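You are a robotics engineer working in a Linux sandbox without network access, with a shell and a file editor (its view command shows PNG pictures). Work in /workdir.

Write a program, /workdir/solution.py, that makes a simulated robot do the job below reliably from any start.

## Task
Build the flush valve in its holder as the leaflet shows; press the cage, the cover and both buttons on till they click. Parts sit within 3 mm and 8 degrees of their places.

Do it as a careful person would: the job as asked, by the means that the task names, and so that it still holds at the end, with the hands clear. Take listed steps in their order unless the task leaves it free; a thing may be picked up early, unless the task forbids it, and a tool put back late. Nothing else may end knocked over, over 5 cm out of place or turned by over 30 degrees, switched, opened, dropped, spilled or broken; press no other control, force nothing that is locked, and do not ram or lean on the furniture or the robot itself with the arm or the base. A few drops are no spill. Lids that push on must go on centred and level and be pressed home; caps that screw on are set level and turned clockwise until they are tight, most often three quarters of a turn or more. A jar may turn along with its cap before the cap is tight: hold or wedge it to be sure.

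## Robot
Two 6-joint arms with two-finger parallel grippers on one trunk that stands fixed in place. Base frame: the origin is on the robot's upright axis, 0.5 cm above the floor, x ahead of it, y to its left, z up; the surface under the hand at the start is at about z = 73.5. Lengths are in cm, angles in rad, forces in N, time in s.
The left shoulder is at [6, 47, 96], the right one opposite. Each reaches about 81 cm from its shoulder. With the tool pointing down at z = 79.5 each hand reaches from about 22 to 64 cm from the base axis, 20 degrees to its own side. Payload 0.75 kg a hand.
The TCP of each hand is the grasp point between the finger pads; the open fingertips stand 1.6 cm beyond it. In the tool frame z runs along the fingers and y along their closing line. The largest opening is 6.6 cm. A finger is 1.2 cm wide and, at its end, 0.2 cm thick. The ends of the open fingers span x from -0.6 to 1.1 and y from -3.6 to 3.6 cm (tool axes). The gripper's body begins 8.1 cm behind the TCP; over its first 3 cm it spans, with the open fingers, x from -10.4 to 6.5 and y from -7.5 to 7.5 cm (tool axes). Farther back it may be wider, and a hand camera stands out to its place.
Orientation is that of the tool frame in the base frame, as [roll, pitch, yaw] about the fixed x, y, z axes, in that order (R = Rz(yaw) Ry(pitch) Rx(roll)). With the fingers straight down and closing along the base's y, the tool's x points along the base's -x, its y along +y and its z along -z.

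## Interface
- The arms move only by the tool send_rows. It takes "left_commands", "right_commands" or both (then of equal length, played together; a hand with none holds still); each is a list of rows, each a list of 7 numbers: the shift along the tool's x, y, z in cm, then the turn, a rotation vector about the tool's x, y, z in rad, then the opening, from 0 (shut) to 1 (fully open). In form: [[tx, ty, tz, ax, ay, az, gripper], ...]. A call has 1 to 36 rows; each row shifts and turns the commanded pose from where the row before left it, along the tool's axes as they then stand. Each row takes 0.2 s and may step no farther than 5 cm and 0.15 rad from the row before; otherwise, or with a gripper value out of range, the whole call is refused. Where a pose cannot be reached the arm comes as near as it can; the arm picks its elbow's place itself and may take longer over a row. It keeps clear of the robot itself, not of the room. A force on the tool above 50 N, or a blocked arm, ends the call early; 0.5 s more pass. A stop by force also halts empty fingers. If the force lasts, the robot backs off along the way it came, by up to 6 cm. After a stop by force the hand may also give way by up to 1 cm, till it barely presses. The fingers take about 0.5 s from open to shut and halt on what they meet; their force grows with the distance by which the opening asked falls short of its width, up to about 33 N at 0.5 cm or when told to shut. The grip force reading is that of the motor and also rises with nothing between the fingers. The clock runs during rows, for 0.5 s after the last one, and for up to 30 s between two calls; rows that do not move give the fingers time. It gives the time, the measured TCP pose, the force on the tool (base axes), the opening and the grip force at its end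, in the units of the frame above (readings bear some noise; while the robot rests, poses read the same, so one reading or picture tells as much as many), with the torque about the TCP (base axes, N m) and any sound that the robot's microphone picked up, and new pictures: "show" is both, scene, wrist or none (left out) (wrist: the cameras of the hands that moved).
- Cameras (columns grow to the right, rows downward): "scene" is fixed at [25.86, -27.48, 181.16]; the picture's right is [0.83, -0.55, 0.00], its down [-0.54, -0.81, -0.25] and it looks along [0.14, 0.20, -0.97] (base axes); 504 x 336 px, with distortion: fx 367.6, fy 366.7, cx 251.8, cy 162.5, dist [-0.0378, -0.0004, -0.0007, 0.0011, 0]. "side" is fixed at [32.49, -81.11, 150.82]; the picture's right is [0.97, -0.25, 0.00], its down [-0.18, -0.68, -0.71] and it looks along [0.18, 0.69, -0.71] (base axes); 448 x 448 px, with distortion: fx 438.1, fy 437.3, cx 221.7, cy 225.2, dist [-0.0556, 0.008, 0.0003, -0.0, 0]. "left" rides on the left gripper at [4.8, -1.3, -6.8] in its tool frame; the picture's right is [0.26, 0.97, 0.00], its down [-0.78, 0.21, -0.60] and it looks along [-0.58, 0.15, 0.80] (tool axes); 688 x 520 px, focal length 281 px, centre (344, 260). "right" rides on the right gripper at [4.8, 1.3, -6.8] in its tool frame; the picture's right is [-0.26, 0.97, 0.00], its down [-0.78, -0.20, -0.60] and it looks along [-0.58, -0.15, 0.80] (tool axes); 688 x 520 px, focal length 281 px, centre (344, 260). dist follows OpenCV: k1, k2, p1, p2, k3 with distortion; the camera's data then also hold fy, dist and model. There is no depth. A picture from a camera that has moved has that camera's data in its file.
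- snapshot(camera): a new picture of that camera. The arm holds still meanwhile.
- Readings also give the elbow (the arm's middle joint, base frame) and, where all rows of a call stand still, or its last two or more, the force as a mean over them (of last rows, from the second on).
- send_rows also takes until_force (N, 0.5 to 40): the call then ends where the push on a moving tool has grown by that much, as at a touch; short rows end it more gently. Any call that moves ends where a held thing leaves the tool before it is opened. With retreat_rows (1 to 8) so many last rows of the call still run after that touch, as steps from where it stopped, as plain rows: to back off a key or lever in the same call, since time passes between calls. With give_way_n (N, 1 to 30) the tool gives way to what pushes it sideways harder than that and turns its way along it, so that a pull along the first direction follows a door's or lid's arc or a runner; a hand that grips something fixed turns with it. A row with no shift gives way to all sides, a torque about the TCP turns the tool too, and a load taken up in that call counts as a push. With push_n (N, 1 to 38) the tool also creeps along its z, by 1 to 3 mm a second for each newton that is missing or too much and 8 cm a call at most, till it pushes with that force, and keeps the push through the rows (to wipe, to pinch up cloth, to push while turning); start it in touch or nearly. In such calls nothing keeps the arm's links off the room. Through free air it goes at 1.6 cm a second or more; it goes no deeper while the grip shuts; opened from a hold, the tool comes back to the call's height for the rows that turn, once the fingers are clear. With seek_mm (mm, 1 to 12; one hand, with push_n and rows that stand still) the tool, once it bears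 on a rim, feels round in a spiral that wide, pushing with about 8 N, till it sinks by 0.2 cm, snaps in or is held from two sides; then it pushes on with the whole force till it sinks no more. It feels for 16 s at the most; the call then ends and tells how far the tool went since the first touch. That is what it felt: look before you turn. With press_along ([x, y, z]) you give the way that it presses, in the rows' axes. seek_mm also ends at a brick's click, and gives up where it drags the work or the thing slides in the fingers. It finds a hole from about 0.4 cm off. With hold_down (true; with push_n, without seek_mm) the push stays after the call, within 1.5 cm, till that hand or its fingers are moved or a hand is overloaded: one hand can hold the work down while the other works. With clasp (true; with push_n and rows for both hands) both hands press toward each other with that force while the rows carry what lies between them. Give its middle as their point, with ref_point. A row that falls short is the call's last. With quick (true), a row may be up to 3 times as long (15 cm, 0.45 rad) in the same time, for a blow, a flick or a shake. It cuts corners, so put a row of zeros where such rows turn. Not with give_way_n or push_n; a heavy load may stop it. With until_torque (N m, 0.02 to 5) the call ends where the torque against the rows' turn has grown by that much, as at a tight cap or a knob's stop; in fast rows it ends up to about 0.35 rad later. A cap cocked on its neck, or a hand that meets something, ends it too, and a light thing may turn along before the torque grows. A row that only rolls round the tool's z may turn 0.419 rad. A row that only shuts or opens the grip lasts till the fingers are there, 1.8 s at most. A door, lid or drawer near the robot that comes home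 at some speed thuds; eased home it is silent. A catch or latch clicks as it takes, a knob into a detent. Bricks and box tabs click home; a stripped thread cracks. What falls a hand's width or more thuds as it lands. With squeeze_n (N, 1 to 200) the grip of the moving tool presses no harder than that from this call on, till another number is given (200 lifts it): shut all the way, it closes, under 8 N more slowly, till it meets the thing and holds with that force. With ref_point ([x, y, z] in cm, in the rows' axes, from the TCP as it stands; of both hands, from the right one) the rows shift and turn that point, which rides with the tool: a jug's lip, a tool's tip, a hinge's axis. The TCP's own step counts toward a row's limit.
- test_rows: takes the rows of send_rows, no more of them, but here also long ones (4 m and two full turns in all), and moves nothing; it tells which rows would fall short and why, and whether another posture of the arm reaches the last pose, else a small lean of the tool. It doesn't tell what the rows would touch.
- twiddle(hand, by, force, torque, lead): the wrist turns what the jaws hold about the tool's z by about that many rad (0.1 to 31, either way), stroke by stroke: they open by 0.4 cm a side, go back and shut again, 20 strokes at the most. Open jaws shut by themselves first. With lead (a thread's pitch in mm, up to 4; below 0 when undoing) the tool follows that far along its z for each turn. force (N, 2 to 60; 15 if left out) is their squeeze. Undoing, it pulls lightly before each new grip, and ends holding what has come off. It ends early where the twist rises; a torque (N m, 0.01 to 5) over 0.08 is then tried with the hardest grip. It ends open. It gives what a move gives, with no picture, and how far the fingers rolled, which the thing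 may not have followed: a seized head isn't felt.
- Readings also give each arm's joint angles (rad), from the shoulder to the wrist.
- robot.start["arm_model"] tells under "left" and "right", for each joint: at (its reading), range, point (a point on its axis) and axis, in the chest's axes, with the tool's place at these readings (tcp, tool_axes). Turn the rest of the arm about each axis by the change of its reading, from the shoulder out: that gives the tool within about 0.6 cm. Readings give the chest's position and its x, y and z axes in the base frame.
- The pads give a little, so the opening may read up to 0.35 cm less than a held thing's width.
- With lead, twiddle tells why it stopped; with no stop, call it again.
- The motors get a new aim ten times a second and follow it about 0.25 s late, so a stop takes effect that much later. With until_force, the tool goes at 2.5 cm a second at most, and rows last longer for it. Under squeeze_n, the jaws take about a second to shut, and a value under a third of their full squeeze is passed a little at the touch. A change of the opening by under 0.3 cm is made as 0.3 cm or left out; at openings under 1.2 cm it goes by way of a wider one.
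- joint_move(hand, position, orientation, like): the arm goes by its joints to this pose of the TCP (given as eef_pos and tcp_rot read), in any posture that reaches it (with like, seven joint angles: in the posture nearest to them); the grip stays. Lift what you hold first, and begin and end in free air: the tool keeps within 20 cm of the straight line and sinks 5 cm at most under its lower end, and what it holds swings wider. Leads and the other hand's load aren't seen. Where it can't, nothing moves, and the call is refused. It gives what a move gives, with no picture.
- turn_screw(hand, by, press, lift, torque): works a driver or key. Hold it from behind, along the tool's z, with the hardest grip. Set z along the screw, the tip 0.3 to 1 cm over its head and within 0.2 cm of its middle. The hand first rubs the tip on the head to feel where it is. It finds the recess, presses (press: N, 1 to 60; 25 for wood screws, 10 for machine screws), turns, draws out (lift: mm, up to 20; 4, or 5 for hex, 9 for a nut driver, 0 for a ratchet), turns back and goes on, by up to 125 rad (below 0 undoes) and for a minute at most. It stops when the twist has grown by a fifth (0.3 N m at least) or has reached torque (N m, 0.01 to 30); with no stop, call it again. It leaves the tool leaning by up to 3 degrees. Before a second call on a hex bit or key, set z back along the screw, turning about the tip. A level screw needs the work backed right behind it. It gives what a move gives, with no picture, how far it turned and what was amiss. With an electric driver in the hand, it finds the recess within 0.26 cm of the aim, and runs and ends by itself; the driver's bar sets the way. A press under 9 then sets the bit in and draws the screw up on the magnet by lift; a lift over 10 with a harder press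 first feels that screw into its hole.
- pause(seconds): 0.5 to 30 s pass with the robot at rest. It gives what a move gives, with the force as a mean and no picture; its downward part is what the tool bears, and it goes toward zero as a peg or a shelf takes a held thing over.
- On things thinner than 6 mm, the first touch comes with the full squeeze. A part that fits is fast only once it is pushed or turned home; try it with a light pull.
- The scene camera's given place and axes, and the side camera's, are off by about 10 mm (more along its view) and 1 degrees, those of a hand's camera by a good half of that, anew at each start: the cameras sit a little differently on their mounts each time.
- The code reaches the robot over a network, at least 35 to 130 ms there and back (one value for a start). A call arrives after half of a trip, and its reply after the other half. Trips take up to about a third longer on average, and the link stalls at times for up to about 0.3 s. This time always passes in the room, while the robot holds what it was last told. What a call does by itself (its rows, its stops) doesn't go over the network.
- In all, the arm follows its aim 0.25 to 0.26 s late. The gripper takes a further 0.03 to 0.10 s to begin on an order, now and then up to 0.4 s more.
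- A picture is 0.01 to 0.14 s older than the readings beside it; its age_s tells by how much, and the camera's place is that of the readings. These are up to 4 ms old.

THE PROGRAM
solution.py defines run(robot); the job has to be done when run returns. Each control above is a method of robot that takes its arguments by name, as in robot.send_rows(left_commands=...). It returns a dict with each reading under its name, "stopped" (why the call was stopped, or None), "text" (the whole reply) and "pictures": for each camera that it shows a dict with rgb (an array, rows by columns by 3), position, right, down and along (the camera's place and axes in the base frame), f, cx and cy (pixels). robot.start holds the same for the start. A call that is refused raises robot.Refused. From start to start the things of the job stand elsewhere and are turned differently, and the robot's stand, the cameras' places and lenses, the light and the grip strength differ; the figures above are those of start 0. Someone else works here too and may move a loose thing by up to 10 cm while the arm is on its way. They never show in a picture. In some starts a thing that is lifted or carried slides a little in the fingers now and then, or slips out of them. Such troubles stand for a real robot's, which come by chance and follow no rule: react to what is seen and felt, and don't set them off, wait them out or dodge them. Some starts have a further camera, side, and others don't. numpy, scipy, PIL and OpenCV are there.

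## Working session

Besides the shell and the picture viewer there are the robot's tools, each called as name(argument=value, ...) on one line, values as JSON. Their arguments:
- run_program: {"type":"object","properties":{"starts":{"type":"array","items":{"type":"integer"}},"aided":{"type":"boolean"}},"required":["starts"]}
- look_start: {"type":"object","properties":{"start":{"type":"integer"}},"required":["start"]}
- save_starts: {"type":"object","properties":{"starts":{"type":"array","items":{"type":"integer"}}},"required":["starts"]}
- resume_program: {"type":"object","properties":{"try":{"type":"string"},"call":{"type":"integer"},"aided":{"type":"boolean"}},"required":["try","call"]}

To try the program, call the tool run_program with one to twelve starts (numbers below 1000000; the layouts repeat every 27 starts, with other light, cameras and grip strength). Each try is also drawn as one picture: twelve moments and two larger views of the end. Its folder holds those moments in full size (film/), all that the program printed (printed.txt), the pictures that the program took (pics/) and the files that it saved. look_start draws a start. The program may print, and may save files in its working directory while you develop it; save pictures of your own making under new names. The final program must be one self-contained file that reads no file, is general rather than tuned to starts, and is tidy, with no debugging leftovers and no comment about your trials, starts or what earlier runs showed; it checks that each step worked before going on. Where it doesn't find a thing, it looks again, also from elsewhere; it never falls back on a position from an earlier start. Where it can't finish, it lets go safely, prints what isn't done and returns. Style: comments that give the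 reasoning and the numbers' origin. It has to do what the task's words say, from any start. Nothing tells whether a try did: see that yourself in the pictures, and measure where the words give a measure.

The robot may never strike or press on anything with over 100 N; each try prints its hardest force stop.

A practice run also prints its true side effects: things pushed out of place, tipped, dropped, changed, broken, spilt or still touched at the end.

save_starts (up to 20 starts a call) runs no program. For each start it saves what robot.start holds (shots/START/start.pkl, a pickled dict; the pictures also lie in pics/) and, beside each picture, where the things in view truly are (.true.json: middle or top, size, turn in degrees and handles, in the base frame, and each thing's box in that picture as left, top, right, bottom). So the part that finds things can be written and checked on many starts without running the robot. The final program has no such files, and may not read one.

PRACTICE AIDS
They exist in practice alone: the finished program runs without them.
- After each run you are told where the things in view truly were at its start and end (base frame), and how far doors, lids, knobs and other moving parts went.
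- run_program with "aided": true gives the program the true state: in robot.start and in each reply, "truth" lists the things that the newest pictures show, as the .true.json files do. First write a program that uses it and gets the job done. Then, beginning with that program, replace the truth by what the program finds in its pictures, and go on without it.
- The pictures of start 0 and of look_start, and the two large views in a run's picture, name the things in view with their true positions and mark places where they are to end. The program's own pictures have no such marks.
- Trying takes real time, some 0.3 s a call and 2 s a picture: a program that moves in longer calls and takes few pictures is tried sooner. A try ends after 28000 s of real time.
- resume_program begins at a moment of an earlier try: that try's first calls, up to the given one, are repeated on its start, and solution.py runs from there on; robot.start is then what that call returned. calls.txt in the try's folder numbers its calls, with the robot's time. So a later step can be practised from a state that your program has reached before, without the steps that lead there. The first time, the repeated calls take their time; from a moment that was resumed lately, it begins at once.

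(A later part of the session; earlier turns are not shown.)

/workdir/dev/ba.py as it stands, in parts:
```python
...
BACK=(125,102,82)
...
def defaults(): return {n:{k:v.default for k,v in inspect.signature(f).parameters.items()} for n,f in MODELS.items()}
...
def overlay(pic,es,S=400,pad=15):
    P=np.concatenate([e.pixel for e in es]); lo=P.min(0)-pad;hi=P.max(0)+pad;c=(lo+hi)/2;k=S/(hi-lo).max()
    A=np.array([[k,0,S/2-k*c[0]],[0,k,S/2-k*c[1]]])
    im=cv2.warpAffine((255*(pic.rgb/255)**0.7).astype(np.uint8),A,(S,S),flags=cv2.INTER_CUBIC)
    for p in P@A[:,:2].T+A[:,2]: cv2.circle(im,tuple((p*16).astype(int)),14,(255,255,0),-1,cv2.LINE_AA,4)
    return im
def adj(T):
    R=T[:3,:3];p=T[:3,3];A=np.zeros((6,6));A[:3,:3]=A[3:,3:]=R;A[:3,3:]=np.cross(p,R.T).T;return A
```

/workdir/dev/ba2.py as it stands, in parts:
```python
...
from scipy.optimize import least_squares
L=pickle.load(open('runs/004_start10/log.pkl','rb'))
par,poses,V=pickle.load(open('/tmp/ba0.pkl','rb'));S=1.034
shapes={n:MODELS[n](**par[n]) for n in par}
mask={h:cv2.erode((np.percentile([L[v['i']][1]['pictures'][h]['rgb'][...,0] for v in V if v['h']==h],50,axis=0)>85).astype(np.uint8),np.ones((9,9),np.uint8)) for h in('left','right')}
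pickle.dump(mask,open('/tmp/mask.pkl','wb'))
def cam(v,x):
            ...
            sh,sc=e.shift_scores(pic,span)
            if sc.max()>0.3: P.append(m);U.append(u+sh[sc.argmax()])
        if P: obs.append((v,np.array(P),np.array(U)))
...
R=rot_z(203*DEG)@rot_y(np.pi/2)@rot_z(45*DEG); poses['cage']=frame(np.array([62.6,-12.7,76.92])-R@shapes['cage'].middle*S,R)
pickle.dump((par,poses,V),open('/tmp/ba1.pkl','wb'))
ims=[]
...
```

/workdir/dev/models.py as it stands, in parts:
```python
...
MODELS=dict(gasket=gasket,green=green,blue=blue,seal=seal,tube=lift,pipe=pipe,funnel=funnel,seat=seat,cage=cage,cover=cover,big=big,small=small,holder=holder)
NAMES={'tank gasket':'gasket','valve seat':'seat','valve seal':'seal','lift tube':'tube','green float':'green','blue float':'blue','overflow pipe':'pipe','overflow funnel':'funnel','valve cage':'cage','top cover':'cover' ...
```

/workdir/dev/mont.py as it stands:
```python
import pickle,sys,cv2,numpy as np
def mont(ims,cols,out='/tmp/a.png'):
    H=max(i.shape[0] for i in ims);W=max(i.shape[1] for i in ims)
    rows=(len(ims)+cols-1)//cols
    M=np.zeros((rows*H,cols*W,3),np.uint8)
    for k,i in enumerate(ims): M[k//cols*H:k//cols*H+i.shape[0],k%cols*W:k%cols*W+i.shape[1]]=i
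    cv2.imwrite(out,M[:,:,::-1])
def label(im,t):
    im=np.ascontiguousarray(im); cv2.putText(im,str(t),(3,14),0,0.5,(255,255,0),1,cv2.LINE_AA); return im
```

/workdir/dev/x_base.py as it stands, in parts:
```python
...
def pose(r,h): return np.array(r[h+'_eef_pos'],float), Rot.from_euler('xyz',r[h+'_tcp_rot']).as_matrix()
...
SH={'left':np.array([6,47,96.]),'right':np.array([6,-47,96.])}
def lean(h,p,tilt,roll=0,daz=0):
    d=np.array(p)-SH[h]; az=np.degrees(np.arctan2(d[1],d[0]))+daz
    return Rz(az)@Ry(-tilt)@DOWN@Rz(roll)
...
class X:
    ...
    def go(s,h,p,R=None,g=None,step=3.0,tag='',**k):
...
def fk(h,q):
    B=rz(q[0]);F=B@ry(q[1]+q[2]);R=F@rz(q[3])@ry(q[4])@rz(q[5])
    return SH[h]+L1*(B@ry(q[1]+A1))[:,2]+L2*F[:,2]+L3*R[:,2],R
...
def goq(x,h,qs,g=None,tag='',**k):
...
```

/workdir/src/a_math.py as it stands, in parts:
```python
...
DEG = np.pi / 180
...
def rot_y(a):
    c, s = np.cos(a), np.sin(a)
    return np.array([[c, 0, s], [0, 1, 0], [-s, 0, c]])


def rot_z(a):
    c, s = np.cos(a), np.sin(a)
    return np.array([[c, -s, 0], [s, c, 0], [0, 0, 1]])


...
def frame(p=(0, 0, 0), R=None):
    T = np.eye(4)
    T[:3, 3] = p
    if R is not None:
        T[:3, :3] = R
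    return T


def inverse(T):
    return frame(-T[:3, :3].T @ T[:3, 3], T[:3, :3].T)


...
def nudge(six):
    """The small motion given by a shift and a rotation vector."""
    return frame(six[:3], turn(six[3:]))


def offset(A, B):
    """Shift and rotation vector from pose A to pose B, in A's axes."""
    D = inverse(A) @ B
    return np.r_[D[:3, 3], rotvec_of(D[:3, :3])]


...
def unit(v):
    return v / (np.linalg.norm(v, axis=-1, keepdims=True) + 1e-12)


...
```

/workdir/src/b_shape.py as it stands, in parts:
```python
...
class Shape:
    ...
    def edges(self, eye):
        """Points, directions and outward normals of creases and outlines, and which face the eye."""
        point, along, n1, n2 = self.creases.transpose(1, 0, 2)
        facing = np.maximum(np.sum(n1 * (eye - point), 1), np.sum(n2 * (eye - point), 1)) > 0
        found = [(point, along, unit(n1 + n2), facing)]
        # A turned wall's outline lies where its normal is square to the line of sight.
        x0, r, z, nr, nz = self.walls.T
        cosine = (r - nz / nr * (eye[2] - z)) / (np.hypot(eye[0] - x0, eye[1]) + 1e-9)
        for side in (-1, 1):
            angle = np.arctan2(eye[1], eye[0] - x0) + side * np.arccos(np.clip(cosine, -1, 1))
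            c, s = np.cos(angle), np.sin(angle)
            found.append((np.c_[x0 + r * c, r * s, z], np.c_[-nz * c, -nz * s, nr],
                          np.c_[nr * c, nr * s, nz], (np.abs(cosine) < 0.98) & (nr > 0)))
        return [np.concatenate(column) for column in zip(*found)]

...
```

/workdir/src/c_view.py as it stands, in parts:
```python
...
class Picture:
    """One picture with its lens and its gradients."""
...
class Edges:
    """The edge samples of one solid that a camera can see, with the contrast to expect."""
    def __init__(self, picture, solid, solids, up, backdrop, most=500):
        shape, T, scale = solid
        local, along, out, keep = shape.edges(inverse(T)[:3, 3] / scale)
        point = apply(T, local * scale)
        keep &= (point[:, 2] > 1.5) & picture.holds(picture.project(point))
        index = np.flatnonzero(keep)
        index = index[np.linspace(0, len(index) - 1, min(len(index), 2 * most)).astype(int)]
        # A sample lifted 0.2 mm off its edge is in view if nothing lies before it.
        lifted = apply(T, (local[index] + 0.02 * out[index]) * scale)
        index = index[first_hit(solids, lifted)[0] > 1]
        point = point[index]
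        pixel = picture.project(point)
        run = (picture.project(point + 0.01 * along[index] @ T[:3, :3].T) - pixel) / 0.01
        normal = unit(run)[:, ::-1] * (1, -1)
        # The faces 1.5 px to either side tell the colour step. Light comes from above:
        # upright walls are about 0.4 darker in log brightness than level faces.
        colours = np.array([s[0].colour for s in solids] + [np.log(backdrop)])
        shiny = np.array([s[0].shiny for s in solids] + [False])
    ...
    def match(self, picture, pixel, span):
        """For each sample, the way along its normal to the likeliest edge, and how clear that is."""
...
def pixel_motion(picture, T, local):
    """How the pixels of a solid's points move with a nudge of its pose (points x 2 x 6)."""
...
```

View /tmp/a.png

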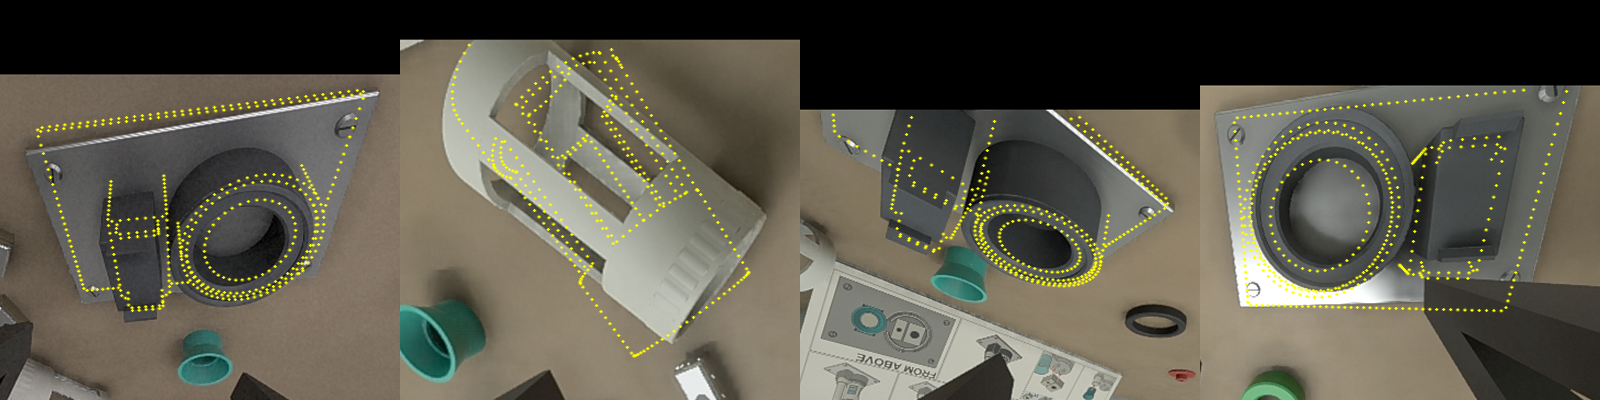

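```bash
cd /workdir; sed -i 's/if sc.max()>0.3:/if sc.max()>0.14:/; s/,50,axis=0)>85)/,70,axis=0)>70)/; s/203\*DEG/193*DEG/' dev/ba2.py; python3 dev/ba2.py
cat > dev/bafit.py <<'EOF'
from ba import *
import scipy.sparse as sp
def adjust(par,poses,V,pics,mask,S,spans,free,cam_sd=(.15,.4*DEG),pose_sd={},fixed=(),par_sd=.15,poses0=None):
    poses0=poses0 or {n:T.copy() for n,T in poses.items()}; par0={n:dict(p) for n,p in par.items()}
    keys=[(n,k) for n in free for k in par[n] if (n,k) not in fixed]
    names=list(poses); o1=6*len(V); o2=o1+6*len(names); N=o2+len(keys)
    for span in spans:
        shapes={n:MODELS[n](**par[n]) for n in par}
        var={}
        for n,k in keys:
            for e in (1e-4,-1e-4):
                s=MODELS[n](**dict(par[n],**{k:par[n][k]+e}))
                if len(s.creases)==len(shapes[n].creases) and len(s.walls)==len(shapes[n].walls): var[n,k]=(s,e);break
        H=np.zeros((N,N));g=np.zeros(N);stat={}
        for iv,v in enumerate(V):
            pic=pics[iv];C=v['C']
            sol={n:(shapes[n],inverse(C)@poses[n],S) for n in v['names']}
            for n in sol:
                T=sol[n][1]
                if T[2,3]<0 or T[2,3]>45: continue
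                e=Edges(pic,sol[n],list(sol.values()),C[2,:3],BACK)
                if len(e.pixel)<10: continue
                way,w=e.match(pic,e.pixel,span)
                ok=mask[v['h']][e.pixel[:,1].astype(int),e.pixel[:,0].astype(int)]
                stat.setdefault(n,[]).extend(np.abs(way[(w>.5)&(ok>0)]))
                w=w*ok*e.weight*min(1,(14/T[2,3])**2)/(1+(way/(span/3))**2)
                J=np.einsum('ij,ijk->ik',e.normal,pixel_motion(pic,T,e.local*S))
                cols=list(range(6*iv,6*iv+6))+list(range(o1+6*names.index(n),o1+6*names.index(n)+6));Js=[-J@adj(inverse(T)),J]
                eye=inverse(T)[:3,3]/S
                for ik,(m,k) in enumerate(keys):
                    if m==n and (m,k) in var and T[2,3]<22:
                        s,eps=var[m,k];cols.append(o2+ik);Js.append(np.sum(J[:,:3]*(s.edges(eye)[0][e.index]-e.local)*S/eps,1)[:,None])
                J=np.hstack(Js);H[np.ix_(cols,cols)]+=J.T@(J*w[:,None]);g[cols]+=J.T@(w*way)
            sd=np.repeat(cam_sd,3);ix=np.arange(6*iv,6*iv+6);H[ix,ix]+=10/sd**2;g[ix]+=10*offset(C,v['C0'])/sd**2
        for j,n in enumerate(names):
            sd=np.array(pose_sd.get(n,[.03,.03,.01,.001,.001,.01]));ix=np.arange(o1+6*j,o1+6*j+6);H[ix,ix]+=10/sd**2;g[ix]+=10*offset(poses[n],poses0[n])/sd**2
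        for j,(n,k) in enumerate(keys): H[o2+j,o2+j]+=10/par_sd**2;g[o2+j]+=10*(par0[n][k]-par[n][k])/par_sd**2
        d=np.linalg.solve(H,g)
        for iv,v in enumerate(V): v['C']=v['C']@nudge(d[6*iv:6*iv+6])
        for j,n in enumerate(names): poses[n]=poses[n]@nudge(d[o1+6*j:o1+6*j+6])
        for j,(n,k) in enumerate(keys): par[n][k]+=d[o2+j]
    print({n:round(float(np.median(s)),2) for n,s in stat.items() if len(s)})
def show(par,poses,V,pics,S,ids,size=400,cols=4,name=None):
    shapes={n:MODELS[n](**par[n]) for n in par};ims=[]
    for v,pic in zip(V,pics):
        if v['i'] in ids:
            C=v['C'];sol={n:(shapes[n],inverse(C)@poses[n],S) for n in v['names']}
            ims.append(overlay(pic,[Edges(pic,sol[name or NAMES.get(v['tag'],'holder')],list(sol.values()),C[2,:3],BACK)],size,10))
    mont(ims,cols)
def report(par):
    for n in par: print(n,' '.join(f'{k}={v:.2f}' for k,v in par[n].items()))
if __name__=='__main__':
    L=pickle.load(open('runs/004_start10/log.pkl','rb'));mask=pickle.load(open('/tmp/mask.pkl','rb'))
    par,poses,V=pickle.load(open('/tmp/ba1.pkl','rb'));S=1.034
    pics=[Picture(L[v['i']][1]['pictures'][v['h']]) for v in V];print([round(p.grain,1) for p in pics[::8]])
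    p0={n:T.copy() for n,T in poses.items()}
    sd={'holder':[3,3,.01,.001,.001,.5],'cage':[.1,.1,.1,.3,.3,.5],'seat':[.1,.1,.01,.001,.001,.02],'cover':[.1,.1,.01,.01,.01,.02]}
    adjust(par,poses,V,pics,mask,S,[20,20,15,15,12,12],[],(.02,.05*DEG),sd,poses0=p0)
    adjust(par,poses,V,pics,mask,S,[15,15,12,12,10,10,8,8],['holder','cage'],(.02,.05*DEG),sd,poses0=p0)
    adjust(par,poses,V,pics,mask,S,[8,8,6,6,5,5,4,4,3,3,2,2],list(par),pose_sd=sd,poses0=p0)
    pickle.dump((par,poses,V),open('/tmp/ba2.pkl','wb'));report(par)
    show(par,poses,V,pics,S,(17,20,23,28,35,39,52,54,59,61,68,71))
EOF
time python3 dev/bafit.py
```

```text
left [-0.23 -0.27  0.79  0.68 -0.12 -2.52] [ 0.15 -0.16 -1.23] [ 0.3   0.98 -0.35] [ 0.43 -0.08  0.23] 157 [1.08 1.99 4.67]
left [-0.17  0.26  0.28  0.82 -0.03 -2.47] [ 0.09 -0.2  -1.48] [ 0.08  1.14 -0.37] [ 0.26 -0.07  0.33] 163 [0.73 1.17 2.13]
right [-0.16 -0.01 -0.21 -0.15 -0.44 -0.01] [-0.59 -0.    0.32] [-0.94  0.    0.06] [-0.38  0.09 -0.06] 99 [0.59 1.11 2.03]
right [ 0.03  0.07 -0.04 -0.15 -0.56  0.13] [-0.56  0.03  0.51] [-0.76 -0.04  0.08] [-0.17  0.02  0.25] 103 [0.42 0.75 1.18]
[1.1, 1.8, 1.7, 1.7, 1.7, 1.1, 1.1, 1.2]
{'gasket': 1.08, 'seat': 2.47, 'green': 0.99, 'pipe': 0.99, 'funnel': 0.78, 'big': 1.18, 'small': 1.18, 'holder': 2.01, 'tube': 1.18, 'blue': 0.97, 'cage': 3.6, 'cover': 1.12, 'seal': 0.88}
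{'gasket': 0.91, 'seat': 2.1, 'green': 0.95, 'pipe': 0.95, 'funnel': 0.73, 'big': 0.97, 'small': 1.04, 'holder': 0.81, 'tube': 1.04, 'blue': 0.91, 'cage': 2.34, 'cover': 0.96, 'seal': 0.79}
{'gasket': 0.22, 'seat': 0.57, 'green': 0.32, 'pipe': 0.35, 'funnel': 0.24, 'big': 0.49, 'small': 0.64, 'holder': 0.45, 'tube': 0.28, 'blue': 0.42, 'cage': 1.18, 'cover': 0.26, 'seal': 0.33}
gasket ri=2.23 ro=2.97 h=0.81
green ri=1.13 ro=2.08 h=1.85 c=-0.00
blue ri=1.13 ro=2.06 h=2.74 c=0.04
seal ri=0.45 ro=2.07 t=0.27 rh=0.77 h=1.22 c=0.32
tube ri=0.45 ro=1.97 t=1.11 rh=1.07 h=7.28 c=0.14
pipe ri=1.08 ro=1.28 h=12.10
funnel rs=1.36 rb=1.56 zb=1.40 ro=2.07 h=2.78 ri=1.81 rm=1.08 zm=1.42 rt=1.08
seat ri=1.61 rs=2.07 z1=2.16 rf=2.95 z2=2.62 rr=2.18 z3=2.92 c=0.25 rod=0.39 h=11.70 rt=0.21 ht=0.23 X=5.29 ro=1.60 rc=1.37 z4=0.90 z5=3.36 z6=1.20 bw=0.83 b0=1.64 b1=2.43 b2=2.70 sw=0.16 s1=2.24
cage ri=2.27 ro=2.43 z1=1.85 z2=5.69 h=9.13 w=0.69 wi=0.62
cover rp=2.01 z1=0.75 ro=2.65 z2=1.55 X=5.13 ri=1.37 rr=1.72 z3=0.86 z4=1.63 bw=0.87 z5=0.79 z6=1.64 x1=-0.93 x2=1.29 lw=0.28 ll=0.79 h=2.20
big w=1.12 l=1.63 h=1.43 r=0.64
small w=0.70 l=1.64 h=1.33 r=0.33
holder ri=2.23 ro=3.42 t=0.64 h=3.63 rr=3.41 d=0.40 x0=-4.34 x1=9.56 w=4.60 X=5.24 bw=1.27 bl=2.16 bh=4.32 gw=0.92 g0=1.65 g1=2.16 g2=2.17 gh=5.18 g3=2.18 e=1.00 sr=0.40
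real	0m39.942s
user	0m39.563s
sys	0m0.466s
```

View /tmp/a.png

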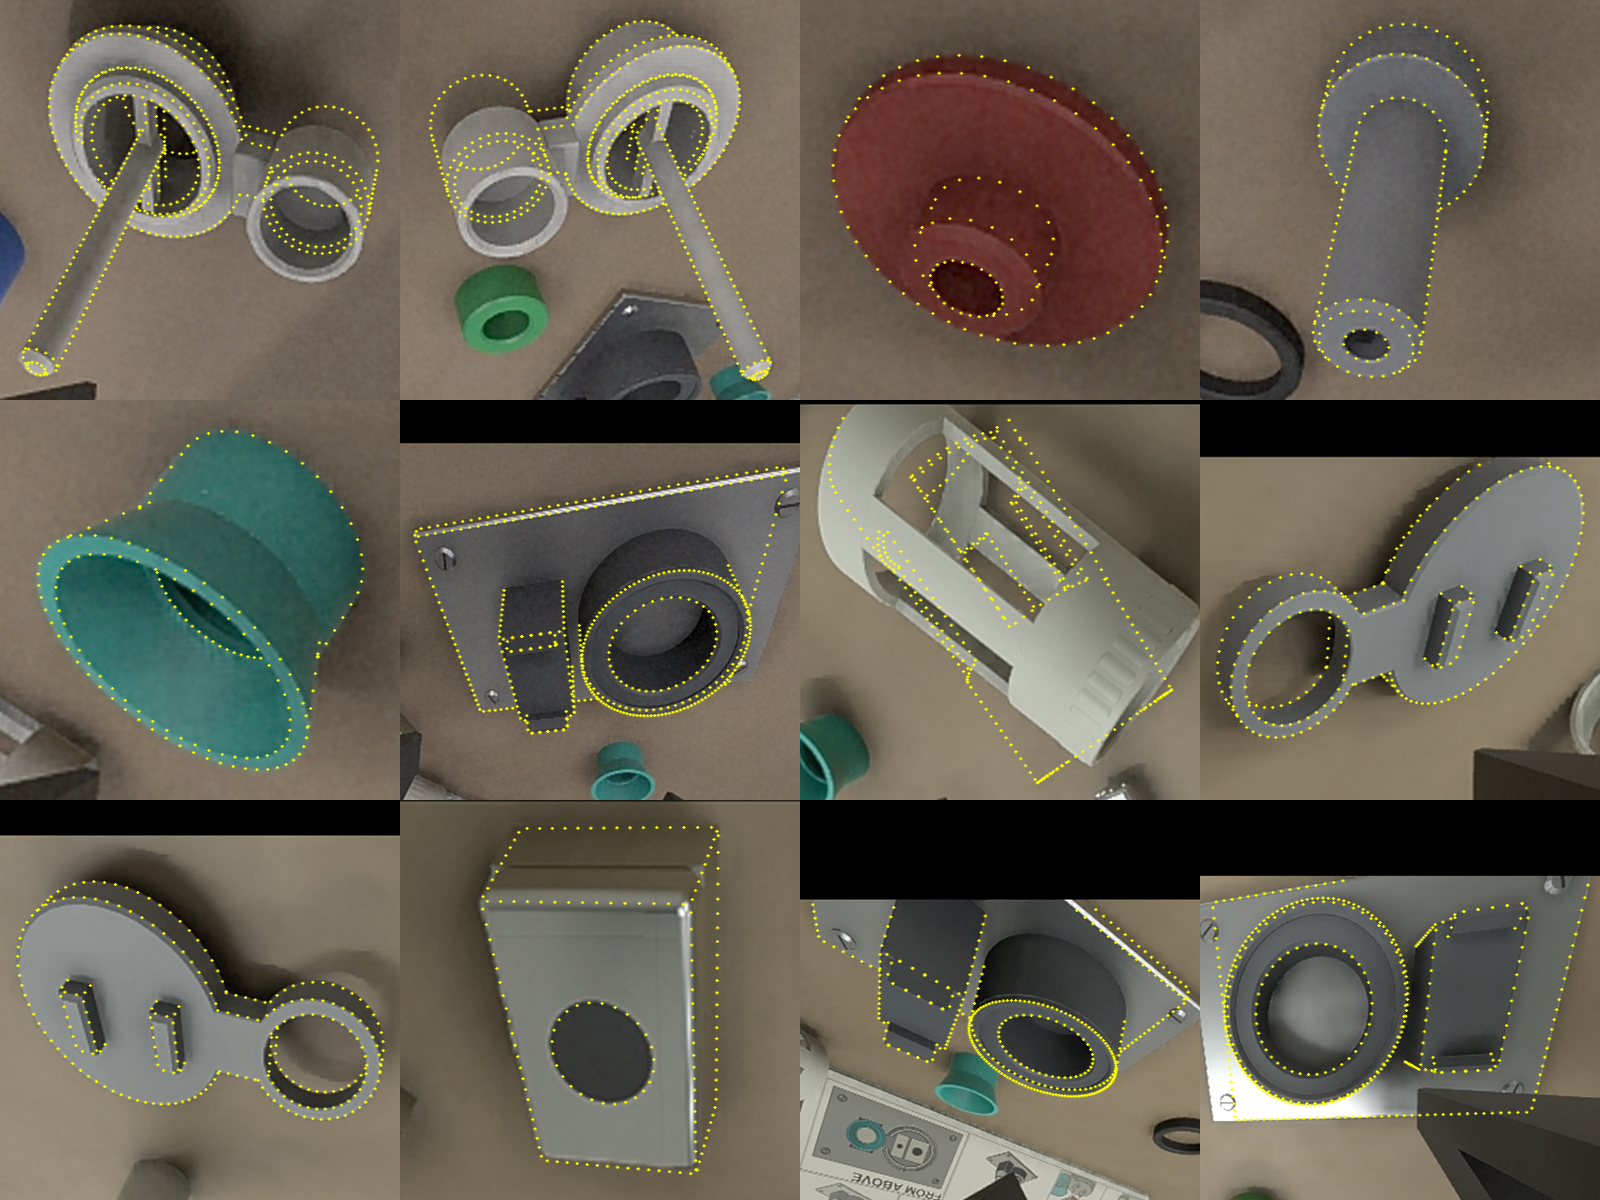

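```bash
cd /workdir; python3 - <<'EOF'
s=open('src/b_shape.py').read()
s=s.replace('''        facing = np.maximum(np.sum(n1 * (eye - point), 1), np.sum(n2 * (eye - point), 1)) > 0
        found = [(point, along, unit(n1 + n2), facing)]
''','''        front1, front2 = (np.sum(n * (eye - point), 1) > 0 for n in (n1, n2))
        found = [(point, along, n1 * front1[:, None] + n2 * front2[:, None], front1 | front2)]
''')
open('src/b_shape.py','w').write(s)
s=open('src/c_view.py').read()
s=s.replace("lifted)[0] > 1]","lifted)[0] > 0.998]")
open('src/c_view.py','w').write(s)
EOF
cat > dev/ba3.py <<'EOF'
from bafit import *
L=pickle.load(open('runs/004_start10/log.pkl','rb'));mask=pickle.load(open('/tmp/mask.pkl','rb'))
par,poses,V=pickle.load(open('/tmp/ba2.pkl','rb'));S=1.034
_,p0,_=pickle.load(open('/tmp/ba1.pkl','rb'))
pics=[Picture(L[v['i']][1]['pictures'][v['h']]) for v in V]
d=defaults();par['cage']=d['cage']
par['seat'].update(z4=2.1,z5=4.6,z6=2.4,b0=2.1,b1=3.0,z3=3.2,z1=2.1,c=.15,s1=2.4)
par['holder'].update(x0=-4.9,x1=9.6,t=.4,w=4.5,rr=3.1,d=.2)
par['seal'].update(c=.12,rh=.8);par['green']['c']=par['blue']['c']=.1
def score(n,T,p):
    s=MODELS[n](**p);t=0
    for v,pic in zip(V,pics):
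        if NAMES.get(v['tag'],v['tag'])==n:
            so=(s,inverse(v['C'])@T,S);e=Edges(pic,so,[so],v['C'][2,:3],BACK,150);way,w=e.match(pic,e.pixel,4);t+=np.mean(w*np.exp(-(way/4)**2))
    return t
def cg(a,b): R=rot_z(a*DEG)@rot_y(np.pi/2)@rot_z(b*DEG); return frame(np.array([62.6,-12.7,76.92])-R[:,2]*4.54*S,R)
best=max((score('cage',cg(a,b),par['cage']),a,b) for a in range(190,240,3) for b in range(0,90,8));print(best)
poses['cage']=p0['cage']=cg(*best[1:])
sd={'holder':[3,3,.01,.001,.001,.5],'cage':[.1,.1,.1,.3,.3,.5],'seat':[.1,.1,.01,.001,.001,.02],'cover':[.1,.1,.01,.01,.01,.02]}
adjust(par,poses,V,pics,mask,S,[15,12,12,10,10,8,8,6],['holder','cage','seat'],pose_sd=sd,poses0=p0,par_sd=.3,fixed=[('holder','rr'),('holder','d'),('seat','c')])
adjust(par,poses,V,pics,mask,S,[5,5,4,4,3,3,3,2,2,2,2],list(par),(.5,1*DEG),pose_sd=sd,poses0=p0)
pickle.dump((par,poses,V),open('/tmp/ba3.pkl','wb'));report(par)
show(par,poses,V,pics,S,(17,20,21,39,52,49,68,71))
EOF
python3 dev/ba3.py
```

```text
(np.float64(3.9880743424542278), 223, 48)
{'gasket': 0.25, 'seat': 0.53, 'green': 0.66, 'pipe': 0.32, 'funnel': 0.26, 'big': 0.63, 'small': 0.76, 'holder': 0.88, 'tube': 0.31, 'blue': 0.36, 'cage': 0.58, 'cover': 0.4, 'seal': 0.36}
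{'gasket': 0.19, 'seat': 0.23, 'green': 0.28, 'pipe': 0.29, 'funnel': 0.19, 'big': 0.4, 'small': 0.57, 'holder': 0.43, 'tube': 0.25, 'blue': 0.24, 'cage': 0.37, 'cover': 0.27, 'seal': 0.21}
gasket ri=2.23 ro=2.97 h=0.80
green ri=1.14 ro=2.08 h=1.98 c=0.13
blue ri=1.14 ro=2.07 h=2.73 c=0.12
seal ri=0.45 ro=2.07 t=0.27 rh=0.88 h=1.21 c=0.10
tube ri=0.45 ro=1.98 t=1.09 rh=1.08 h=7.26 c=0.14
pipe ri=1.08 ro=1.28 h=12.08
funnel rs=1.37 rb=1.56 zb=1.45 ro=2.08 h=2.76 ri=1.81 rm=1.07 zm=1.41 rt=1.08
seat ri=1.77 rs=2.07 z1=2.61 rf=2.95 z2=2.61 rr=1.78 z3=3.23 c=0.00 rod=0.39 h=11.67 rt=0.19 ht=0.22 X=5.16 ro=1.67 rc=1.31 z4=2.23 z5=4.70 z6=2.16 bw=0.96 b0=2.17 b1=3.31 b2=2.74 sw=0.22 s1=2.30
cage ri=2.23 ro=2.56 z1=1.37 z2=6.12 h=9.06 w=0.61 wi=0.54
cover rp=1.96 z1=0.74 ro=2.65 z2=1.55 X=5.12 ri=1.37 rr=1.72 z3=0.87 z4=1.63 bw=0.87 z5=0.78 z6=1.64 x1=-0.94 x2=1.29 lw=0.27 ll=0.78 h=2.18
big w=1.12 l=1.62 h=1.43 r=0.63
small w=0.70 l=1.64 h=1.31 r=0.31
holder ri=2.23 ro=3.43 t=0.60 h=3.60 rr=3.17 d=0.38 x0=-5.56 x1=9.55 w=4.58 X=5.23 bw=1.27 bl=2.15 bh=4.31 gw=0.90 g0=1.72 g1=2.18 g2=2.08 gh=5.21 g3=2.16 e=1.00 sr=0.40
```

View /tmp/a.png

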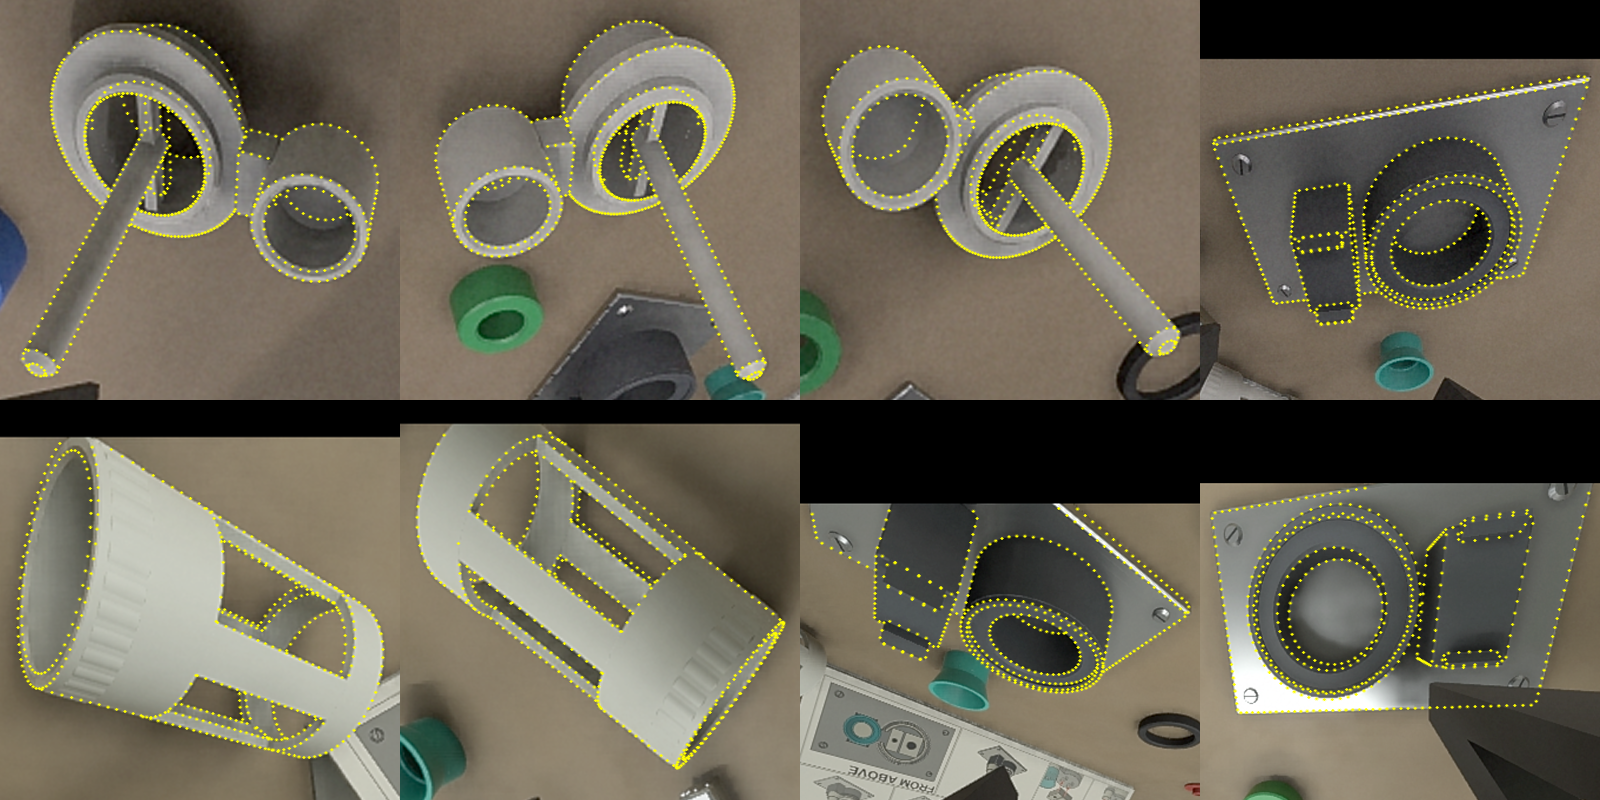

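```bash
cd /workdir; cat > dev/kin1.py <<'EOF'
from bafit import *
import x_base as xb
from scipy.optimize import least_squares
L=pickle.load(open('runs/004_start10/log.pkl','rb'));mask=pickle.load(open('/tmp/mask.pkl','rb'))
par,poses,V=pickle.load(open('/tmp/ba3.pkl','rb'));S=1.034
shapes={n:MODELS[n](**par[n]) for n in par}
def grav(q):
    def U(q):
        B=rot_z(q[0]);F=B@rot_y(q[1]+q[2]);R=F@rot_z(q[3])@rot_y(q[4])@rot_z(q[5])
        e=.3058*np.cos(q[1]+xb.A1);w=e+.3*F[2,2]
        return 9.81*(.8*.65*e+.73*(e+.18*F[2,2])+.85*(w+.105*R[2,2]-.015*R[2,0]))
    return -np.array([(U(q+1e-5*e)-U(q))/1e-5 for e in np.eye(6)])
for v in V:
    h=v['h'];pic=Picture(L[v['i']][1]['pictures'][h]);C=v['C'];H=np.zeros((6,6))
    sol={n:(shapes[n],inverse(C)@poses[n],S) for n in v['names']}
    for n in sol:
        T=sol[n][1]
        if T[2,3]<0 or T[2,3]>45: continue
        e=Edges(pic,sol[n],list(sol.values()),C[2,:3],BACK)
        if len(e.pixel)<10: continue
        way,w=e.match(pic,e.pixel,2);w=w*mask[h][e.pixel[:,1].astype(int),e.pixel[:,0].astype(int)]*e.weight*min(1,(14/T[2,3])**2)
        J=np.einsum('ij,ijk->ik',e.normal,pixel_motion(pic,T,e.local*S))@adj(inverse(T));H+=J.T@(J*w[:,None])/2
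    v['cov']=np.linalg.inv(H+np.eye(6)*1e-3); v['tau']=grav(v['q']); v['lag']=xb.ik(h,*L[v['i']][2][h])-v['q']
for h in ('left','right'):
    W=[v for v in V if v['h']==h and v['tag'] not in('start','')]
    for v in W: v['W']=np.linalg.cholesky(np.linalg.inv(v['cov']+np.diag(np.repeat([.03,.1*DEG],3))**2)).T
    for use in ([1,0,0,0],[1,0,0,1],[1,1,0,0],[1,1,0,1],[1,1,1,1]):
        sd=np.r_[[.05]*6,1,1,1,.02,.02,.02,np.array([0,.005,.005,.03,.03,.1])*use[1],np.array([.01]*6)*use[2],np.array([.5,.5,.5,.01,.01,0])*use[3]]
        def res(y):
            x=y*sd
            return np.array([offset(frame(xb.SH[h])@nudge(x[24:])@frame(-xb.SH[h])@frame(*xb.fk(h,v['q']+x[:6]+x[12:18]*v['tau']+x[18:24]*np.r_[np.sign(v['lag'][0]),np.tanh(v['tau'][1:]/.02)]))@v['M']@nudge(x[6:12]),v['C']) for v in W])
        f=lambda y: np.concatenate([v['W']@r for v,r in zip(W,res(y))]+[y])
        o=least_squares(f,np.zeros(len(sd)),loss='soft_l1');x=o.x*sd;r=res(o.x)
        print(h,use,round(o.cost),'rms',np.median(np.abs(r),0)*1.48/np.repeat([1,DEG],3))
        print('   off',x[:6]/DEG,'mount',x[6:9],x[9:12]/DEG,'comp',x[12:18]/DEG,'lash',x[18:24]/DEG,'base',x[24:27],x[27:]/DEG)
    lag=np.array([v['lag'] for v in W])/DEG;tau=np.array([v['tau'] for v in W])
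    print('lag pct',np.percentile(lag,[0,15,50,85,100],axis=0),'tau',np.percentile(tau,[0,50,100],axis=0),sep='\n')
EOF
python3 dev/kin1.py
```

```text
left [1, 0, 0, 0] 99 rms [0.05 0.08 0.04 0.16 0.15 0.13]
   off [-0.16  0.28 -0.16  1.09  0.14 -2.96] mount [ 0.17 -0.22 -1.48] [ 0.05  0.82 -0.05] comp [0. 0. 0. 0. 0. 0.] lash [0. 0. 0. 0. 0. 0.] base [0. 0. 0.] [0. 0. 0.]
left [1, 0, 0, 1] 24 rms [0.04 0.04 0.02 0.07 0.09 0.07]
   off [-0.19  0.44  0.27  0.84 -0.04 -2.96] mount [ 0.19 -0.24 -1.45] [ 0.04  0.77 -0.02] comp [-0. -0.  0. -0. -0. -0.] lash [ 0. -0.  0.  0.  0. -0.] base [ 0.13 -0.09  0.11] [ 0.01 -0.44  0.  ]
left [1, 1, 0, 0] 91 rms [0.05 0.08 0.04 0.17 0.14 0.11]
   off [-0.16  0.41 -0.07  1.09  0.15 -2.91] mount [ 0.16 -0.19 -1.52] [ 0.11  0.88 -0.07] comp [-0.   -0.01 -0.04 -0.55 -0.2   1.25] lash [0. 0. 0. 0. 0. 0.] base [0. 0. 0.] [0. 0. 0.]
left [1, 1, 0, 1] 24 rms [0.04 0.04 0.02 0.07 0.09 0.08]
   off [-0.19  0.47  0.28  0.84 -0.04 -2.96] mount [ 0.19 -0.24 -1.45] [ 0.05  0.77 -0.02] comp [ 0.   -0.   -0.01 -0.08 -0.    0.32] lash [ 0. -0. -0. -0. -0.  0.] base [ 0.13 -0.08  0.11] [ 0.01 -0.43  0.  ]
left [1, 1, 1, 1] 23 rms [0.04 0.04 0.02 0.07 0.08 0.07]
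   off [-0.19  0.43  0.26  0.84 -0.04 -2.96] mount [ 0.19 -0.24 -1.45] [ 0.05  0.77 -0.02] comp [ 0.   -0.   -0.01 -0.11 -0.11  0.42] lash [ 0.    0.02  0.01  0.    0.04 -0.  ] base [ 0.13 -0.08  0.11] [ 0.02 -0.42  0.  ]
lag pct
[[-0.37 -0.71 -0.6  -1.52 -0.92 -2.12]
 [-0.31 -0.23 -0.23 -0.34 -0.65 -0.59]
 [ 0.04  0.14  0.29  0.14 -0.17 -0.28]
 [ 0.2   0.43  0.6   0.98  0.23  0.22]
 [ 0.35  0.62  1.13  1.84  0.52  1.53]]
tau
[[ 0.    3.93  2.55 -0.3  -0.51 -0.06]
 [-0.    8.39  3.52  0.03  0.15  0.  ]
 [ 0.   10.05  4.14  0.27  0.5   0.05]]
right [1, 0, 0, 0] 44 rms [0.04 0.04 0.03 0.09 0.04 0.06]
   off [ 0.15 -0.13  0.21 -0.12 -0.52  0.23] mount [-0.54  0.16  0.42] [-0.72 -0.1   0.1 ] comp [0. 0. 0. 0. 0. 0.] lash [0. 0. 0. 0. 0. 0.] base [0. 0. 0.] [0. 0. 0.]
right [1, 0, 0, 1] 26 rms [0.02 0.04 0.03 0.1  0.05 0.05]
   off [ 0.04  0.02 -0.01 -0.12 -0.55  0.15] mount [-0.56  0.1   0.47] [-0.72 -0.08  0.1 ] comp [-0.  0. -0.  0. -0.  0.] lash [-0.  0. -0. -0. -0. -0.] base [-0.15  0.02  0.16] [-0.03  0.06  0.  ]
right [1, 1, 0, 0] 39 rms [0.04 0.04 0.02 0.09 0.04 0.06]
   off [ 0.15 -0.37  0.3  -0.13 -0.5   0.24] mount [-0.55  0.14  0.43] [-0.71 -0.11  0.09] comp [ 0.    0.02 -0.02  0.06 -0.18 -0.39] lash [0. 0. 0. 0. 0. 0.] base [0. 0. 0.] [0. 0. 0.]
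right [1, 1, 0, 1] 26 rms [0.02 0.03 0.02 0.09 0.05 0.05]
   off [ 0.05  0.01  0.05 -0.12 -0.54  0.15] mount [-0.56  0.1   0.46] [-0.72 -0.07  0.1 ] comp [-0.    0.   -0.02  0.01 -0.03 -0.21] lash [ 0. -0.  0.  0. -0.  0.] base [-0.15  0.02  0.15] [-0.03  0.05  0.  ]
right [1, 1, 1, 1] 26 rms [0.02 0.03 0.02 0.1  0.05 0.05]
   off [ 0.05  0.03  0.03 -0.12 -0.54  0.16] mount [-0.56  0.1   0.46] [-0.72 -0.07  0.1 ] comp [-0.    0.   -0.02  0.08  0.01 -0.03] lash [-0.    0.    0.   -0.01 -0.01 -0.01] base [-0.15  0.02  0.16] [-0.02  0.04  0.  ]
lag pct
[[-0.34 -0.74 -0.75 -1.6  -1.34 -0.73]
 [-0.23 -0.26 -0.34 -0.89 -0.58 -0.19]
 [ 0.09  0.33  0.26 -0.45 -0.29  0.16]
 [ 0.39  0.67  1.07  0.05 -0.05  0.63]
 [ 0.49  0.99  2.18  0.42  0.44  1.07]]
tau
[[ 0.    4.89  3.   -0.29 -0.44 -0.04]
 [ 0.    8.81  3.71 -0.01  0.14  0.  ]
 [ 0.    9.77  4.11  0.31  0.45  0.05]]
```

```bash
cd /workdir; cp /tmp/ba3.pkl dev/ba3.pkl; cp /tmp/mask.pkl dev/mask.pkl
cat dev/x_base.py - > solution.py <<'EOF'
def run(robot):
    x=X(robot); out=[]
    p=[32,-52,102]; x.go('right',p,lean('right',p,-10))
    h='left'; p=np.array([47,3,92.]); q0=ik(h,p,lean(h,p,35))
    def rec(tag,q,n=1,**k):
        r=goq(x,h,[q]*n,**k); out.append((tag,q-q0,ik(h,*pose(r,h))-q0,r[h+'_force'],r['time_s'],r[h+'_joint angles'])); return ik(h,*pose(r,h))
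    rec('in',q0);rec('in',q0);rec('in',q0,10)
    for sign,n in ((1,12),(-1,24),(1,24)):
        for i in range(n):
            rec('stair',ik(h,*x.cmd[h])+sign*np.radians([.08,.12,.18,.25,.2,.2]))
    rng=np.random.default_rng(0)
    for t in range(8):
        q=q0+np.radians(rng.normal(0,.5,6))
        amp=np.radians([.7,1.2,1.8,2.4,1.8,1.6]); N=16
        qs=[q+amp*(1-i/N)*(-1)**i for i in range(N) for k in range(1+t//4)]+[q]
        r=goq(x,h,qs); out.append(('dither',q-q0,ik(h,*pose(r,h))-q0,r[h+'_force'],r['time_s'],r[h+'_joint angles']))
    pickle.dump(out,open('out.pkl','wb'))
EOF
```

```text
(no output)
```

run_program(starts=[10,2], aided=true)

```text
start 10: the program ran to its end; ended at 114 s after 76 calls; force stops 0; side effects: none; picture: runs/005_start10/film.png
truly, at the start (base frame, cm): tank gasket middle [53.1, 17.9, 74.8], turned -178.0 degrees; valve seat middle [34.2, 15.4, 80.3], turned -152.0 degrees; valve seal middle [63.0, 36.0, 74.9], turned -24.0 degrees; lift tube middle [49.6, 28.6, 78.1], turned 56.0 degrees; green float middle [36.1, 5.4, 75.3], turned 43.0 degrees; blue float middle [40.4, 26.9, 75.7], turned 168.0 degrees; overflow pipe middle [45.0, -24.7, 80.5], turned -119.0 degrees; overflow funnel middle [58.9, 0.7, 75.7], turned -168.0 degrees; valve cage middle [62.6, -12.7, 76.9], turned 158.0 degrees; top cover middle [53.3, -27.4, 75.4], turned -90.0 degrees; big button middle [47.8, -12.9, 75.0], turned -34.0 degrees; small button middle [53.9, -13.7, 75.0], turned -74.0 degrees
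truly, at the end (base frame, cm): tank gasket middle [53.1, 17.9, 74.8], turned -178.0 degrees; valve seat middle [34.2, 15.4, 80.3], turned -152.0 degrees; valve seal middle [63.0, 36.0, 74.9], turned -24.0 degrees; lift tube middle [49.6, 28.6, 78.1], turned 56.0 degrees; green float middle [36.1, 5.4, 75.3], turned 43.0 degrees; blue float middle [40.4, 26.9, 75.7], turned 168.0 degrees; overflow pipe middle [45.0, -24.7, 80.5], turned -119.0 degrees; overflow funnel middle [58.9, 0.7, 75.7], turned -168.0 degrees; valve cage middle [62.6, -12.7, 76.9], turned 158.0 degrees; top cover middle [53.3, -27.4, 75.4], turned -90.0 degrees; big button middle [47.8, -12.9, 75.0], turned -34.0 degrees; small button middle [53.9, -13.7, 75.0], turned -74.0 degrees; valve leaflet middle [81.0, 10.8, 87.5], turned -96.0 degrees
1  right cmd [ 32. -52. 102.] err [-0.2   0.27 -0.3 ] [ 1.21 -0.15 -0.14] None [-2.2, 0.6, -0.4] 6.59 0.0 3.4 [-0.195, -0.188, 0.0, 1.936, 0.021, 1.573, -0.009] {}

start 2: the program ran to its end; ended at 113 s after 76 calls; force stops 0; side effects: none; picture: runs/005_start2/film.png
truly, at the start (base frame, cm): tank gasket middle [31.3, -4.9, 74.1], turned 113.0 degrees; valve seat middle [34.1, 13.8, 79.3], turned -169.0 degrees; valve seal middle [57.3, -4.7, 74.2], turned -164.0 degrees; lift tube middle [44.3, 4.8, 77.2], turned 63.0 degrees; green float middle [39.0, -10.7, 74.6], turned 158.0 degrees; blue float middle [55.4, 5.5, 75.0], turned -127.0 degrees; overflow pipe middle [48.6, -30.4, 79.5], turned -84.0 degrees; overflow funnel middle [55.1, -27.7, 75.0], turned 38.0 degrees; valve cage middle [58.0, -39.7, 76.1], turned 155.0 degrees; top cover middle [52.8, -17.7, 74.8], turned 104.0 degrees; big button middle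 [65.2, -48.2, 74.3], turned 107.0 degrees; small button middle [34.4, -35.0, 74.3], turned 62.0 degrees; valve leaflet middle [79.1, -17.1, 86.6], turned -88.0 degrees
truly, at the end (base frame, cm): tank gasket middle [31.3, -4.9, 74.1], turned 113.0 degrees; valve seat middle [34.1, 13.8, 79.3], turned -169.0 degrees; valve seal middle [57.3, -4.7, 74.2], turned -164.0 degrees; lift tube middle [44.3, 4.8, 77.2], turned 63.0 degrees; green float middle [39.0, -10.7, 74.6], turned 158.0 degrees; blue float middle [55.4, 5.5, 75.0], turned -127.0 degrees; overflow pipe middle [48.6, -30.4, 79.5], turned -84.0 degrees; overflow funnel middle [55.1, -27.7, 75.0], turned 38.0 degrees; valve cage middle [58.0, -39.7, 76.1], turned 155.0 degrees; top cover middle [52.8, -17.7, 74.8], turned 104.0 degrees; big button middle [65.2, -48.2, 74.3], turned 107.0 degrees; small button middle [34.4, -35.0, 74.3], turned 62.0 degrees; valve leaflet middle [79.1, -17.1, 86.6], turned -88.0 degrees
1  right cmd [ 32. -52. 102.] err [ 0.22  0.25 -0.07] [ 0.64 -0.44  0.19] None [3.4, -1.4, 0.7] 6.6 0.1 2.0 [-0.188, -0.182, 0.0, 1.918, 0.012, 1.574, -0.003] {}
```

```bash
cd /workdir; python3 -c "import matplotlib; print(matplotlib.__version__)"; cat >> dev/mont.py <<'EOF'
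def plot(series,W=400,H=260,title=''):
    im=np.full((H,W,3),255,np.uint8);A=np.concatenate([np.c_[x,y] for x,y in series]);lo=A.min(0);hi=A.max(0)+1e-9
    f=lambda P:((P-lo)/(hi-lo)*[W-50,-(H-40)]+[40,H-20]).astype(int)
    z=f(np.zeros(2));cv2.line(im,(0,z[1]),(W,z[1]),(200,200,200));cv2.line(im,(z[0],0),(z[0],H),(200,200,200))
    for (x,y),c in zip(series,[(200,0,0),(0,150,0),(0,0,220),(200,120,0),(150,0,150),(0,150,150)]*9):
        P=f(np.c_[x,y]);cv2.polylines(im,[P],False,c,1,cv2.LINE_AA)
        for p in P: cv2.circle(im,tuple(p),2,c,-1)
    for t,p in((f'{hi[1]:.2f} {title}',(0,14)),(f'{lo[1]:.2f}',(0,H-22)),(f'{lo[0]:.2f}',(35,H-4)),(f'{hi[0]:.2f}',(W-50,H-4))): cv2.putText(im,t,p,0,.45,(0,0,0),1,cv2.LINE_AA)
    return im
EOF
python3 - <<'EOF'
import sys; sys.path.insert(0,'dev')
from mont import *
np.set_printoptions(precision=2,suppress=True,linewidth=170)
O=[pickle.load(open(f'runs/005_start{s}/out.pkl','rb')) for s in (10,2)]
mont([plot([(np.degrees([r[1][j] for r in o if r[0]!='dither']),np.degrees([r[2][j] for r in o if r[0]!='dither'])) for o in O],title=f'q{j}') for j in range(6)],3)
for o in O:
    for r in o:
        if r[0]!='stair': print(r[0],np.degrees(r[2]-r[1]),r[3],r[4])
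EOF
```

```text
in [-0.37 -0.28 -0.72  0.23  1.1  -0.92] [-1.0, 0.8, 1.1] 6.7
in [-0.31 -0.2  -0.72  0.05  0.62 -0.53] [1.1, -1.8, 1.9] 7.5
in [-0.31 -0.2  -0.72  0.05  0.62 -0.53] [0.7, -0.9, 1.4] 10.0
dither [ 0.01  0.36 -0.12 -0.27  0.68  0.05] [-2.5, 1.0, -0.5] 61.0
dither [ 0.06  0.28  0.24 -0.44  0.05  0.03] [0.8, -1.4, -0.7] 66.4
dither [ 0.02  0.24  0.22 -0.11  0.01  0.08] [0.8, -0.6, 0.0] 71.7
dither [ 0.07  0.26  0.09 -0.28  0.03  0.05] [1.7, -1.3, 0.9] 77.3
dither [-0.02  0.23  0.18 -0.23 -0.03  0.48] [1.7, -0.6, 0.7] 86.4
dither [ 0.04  0.31  0.2  -0.61 -0.04  0.52] [1.7, -2.7, 0.2] 95.7
dither [ 0.15  0.13  0.18 -0.36  0.08  0.46] [-0.3, 0.3, -0.6] 104.8
dither [-0.01  0.28  0.04 -0.48  0.32  0.42] [0.4, -0.6, -0.7] 113.9
in [-0.2   0.02 -0.65 -0.03  0.85 -0.67] [0.9, -1.2, 1.1] 4.4
in [-0.19 -0.02 -0.47 -0.03  0.6  -0.66] [2.2, -1.9, 1.3] 5.2
in [-0.19 -0.02 -0.47 -0.03  0.6  -0.66] [2.1, -2.0, 0.9] 7.8
dither [ 0.07  0.1   0.39 -0.31  0.09  0.28] [0.3, -0.2, 0.1] 60.3
dither [ 0.16  0.02  0.36 -0.15 -0.19  0.4 ] [0.9, -0.1, 0.1] 65.6
dither [ 0.12  0.03  0.64 -0.52 -0.36  0.51] [-0.6, -0.2, 0.4] 71.0
dither [ 0.04  0.17  0.25 -0.4  -0.28  0.07] [1.4, -1.3, 0.0] 76.6
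dither [ 0.23 -0.16  0.32 -0.87  0.1   0.79] [-0.8, 1.5, -0.2] 85.8
dither [ 0.22  0.    0.63 -0.49 -0.16  0.57] [1.4, 0.1, -0.5] 95.1
dither [ 0.11 -0.05  0.4  -0.36 -0.19  0.61] [1.3, -1.3, 0.2] 104.3
dither [ 0.14  0.07  0.71 -0.81 -0.14  0.43] [0.3, -1.3, -0.8] 113.4Traceback (most recent call last):
  File "<string>", line 1, in <module>
    import matplotlib; print(matplotlib.__version__)
    ^^^^^^^^^^^^^^^^^
ModuleNotFoundError: No module named 'matplotlib'
```

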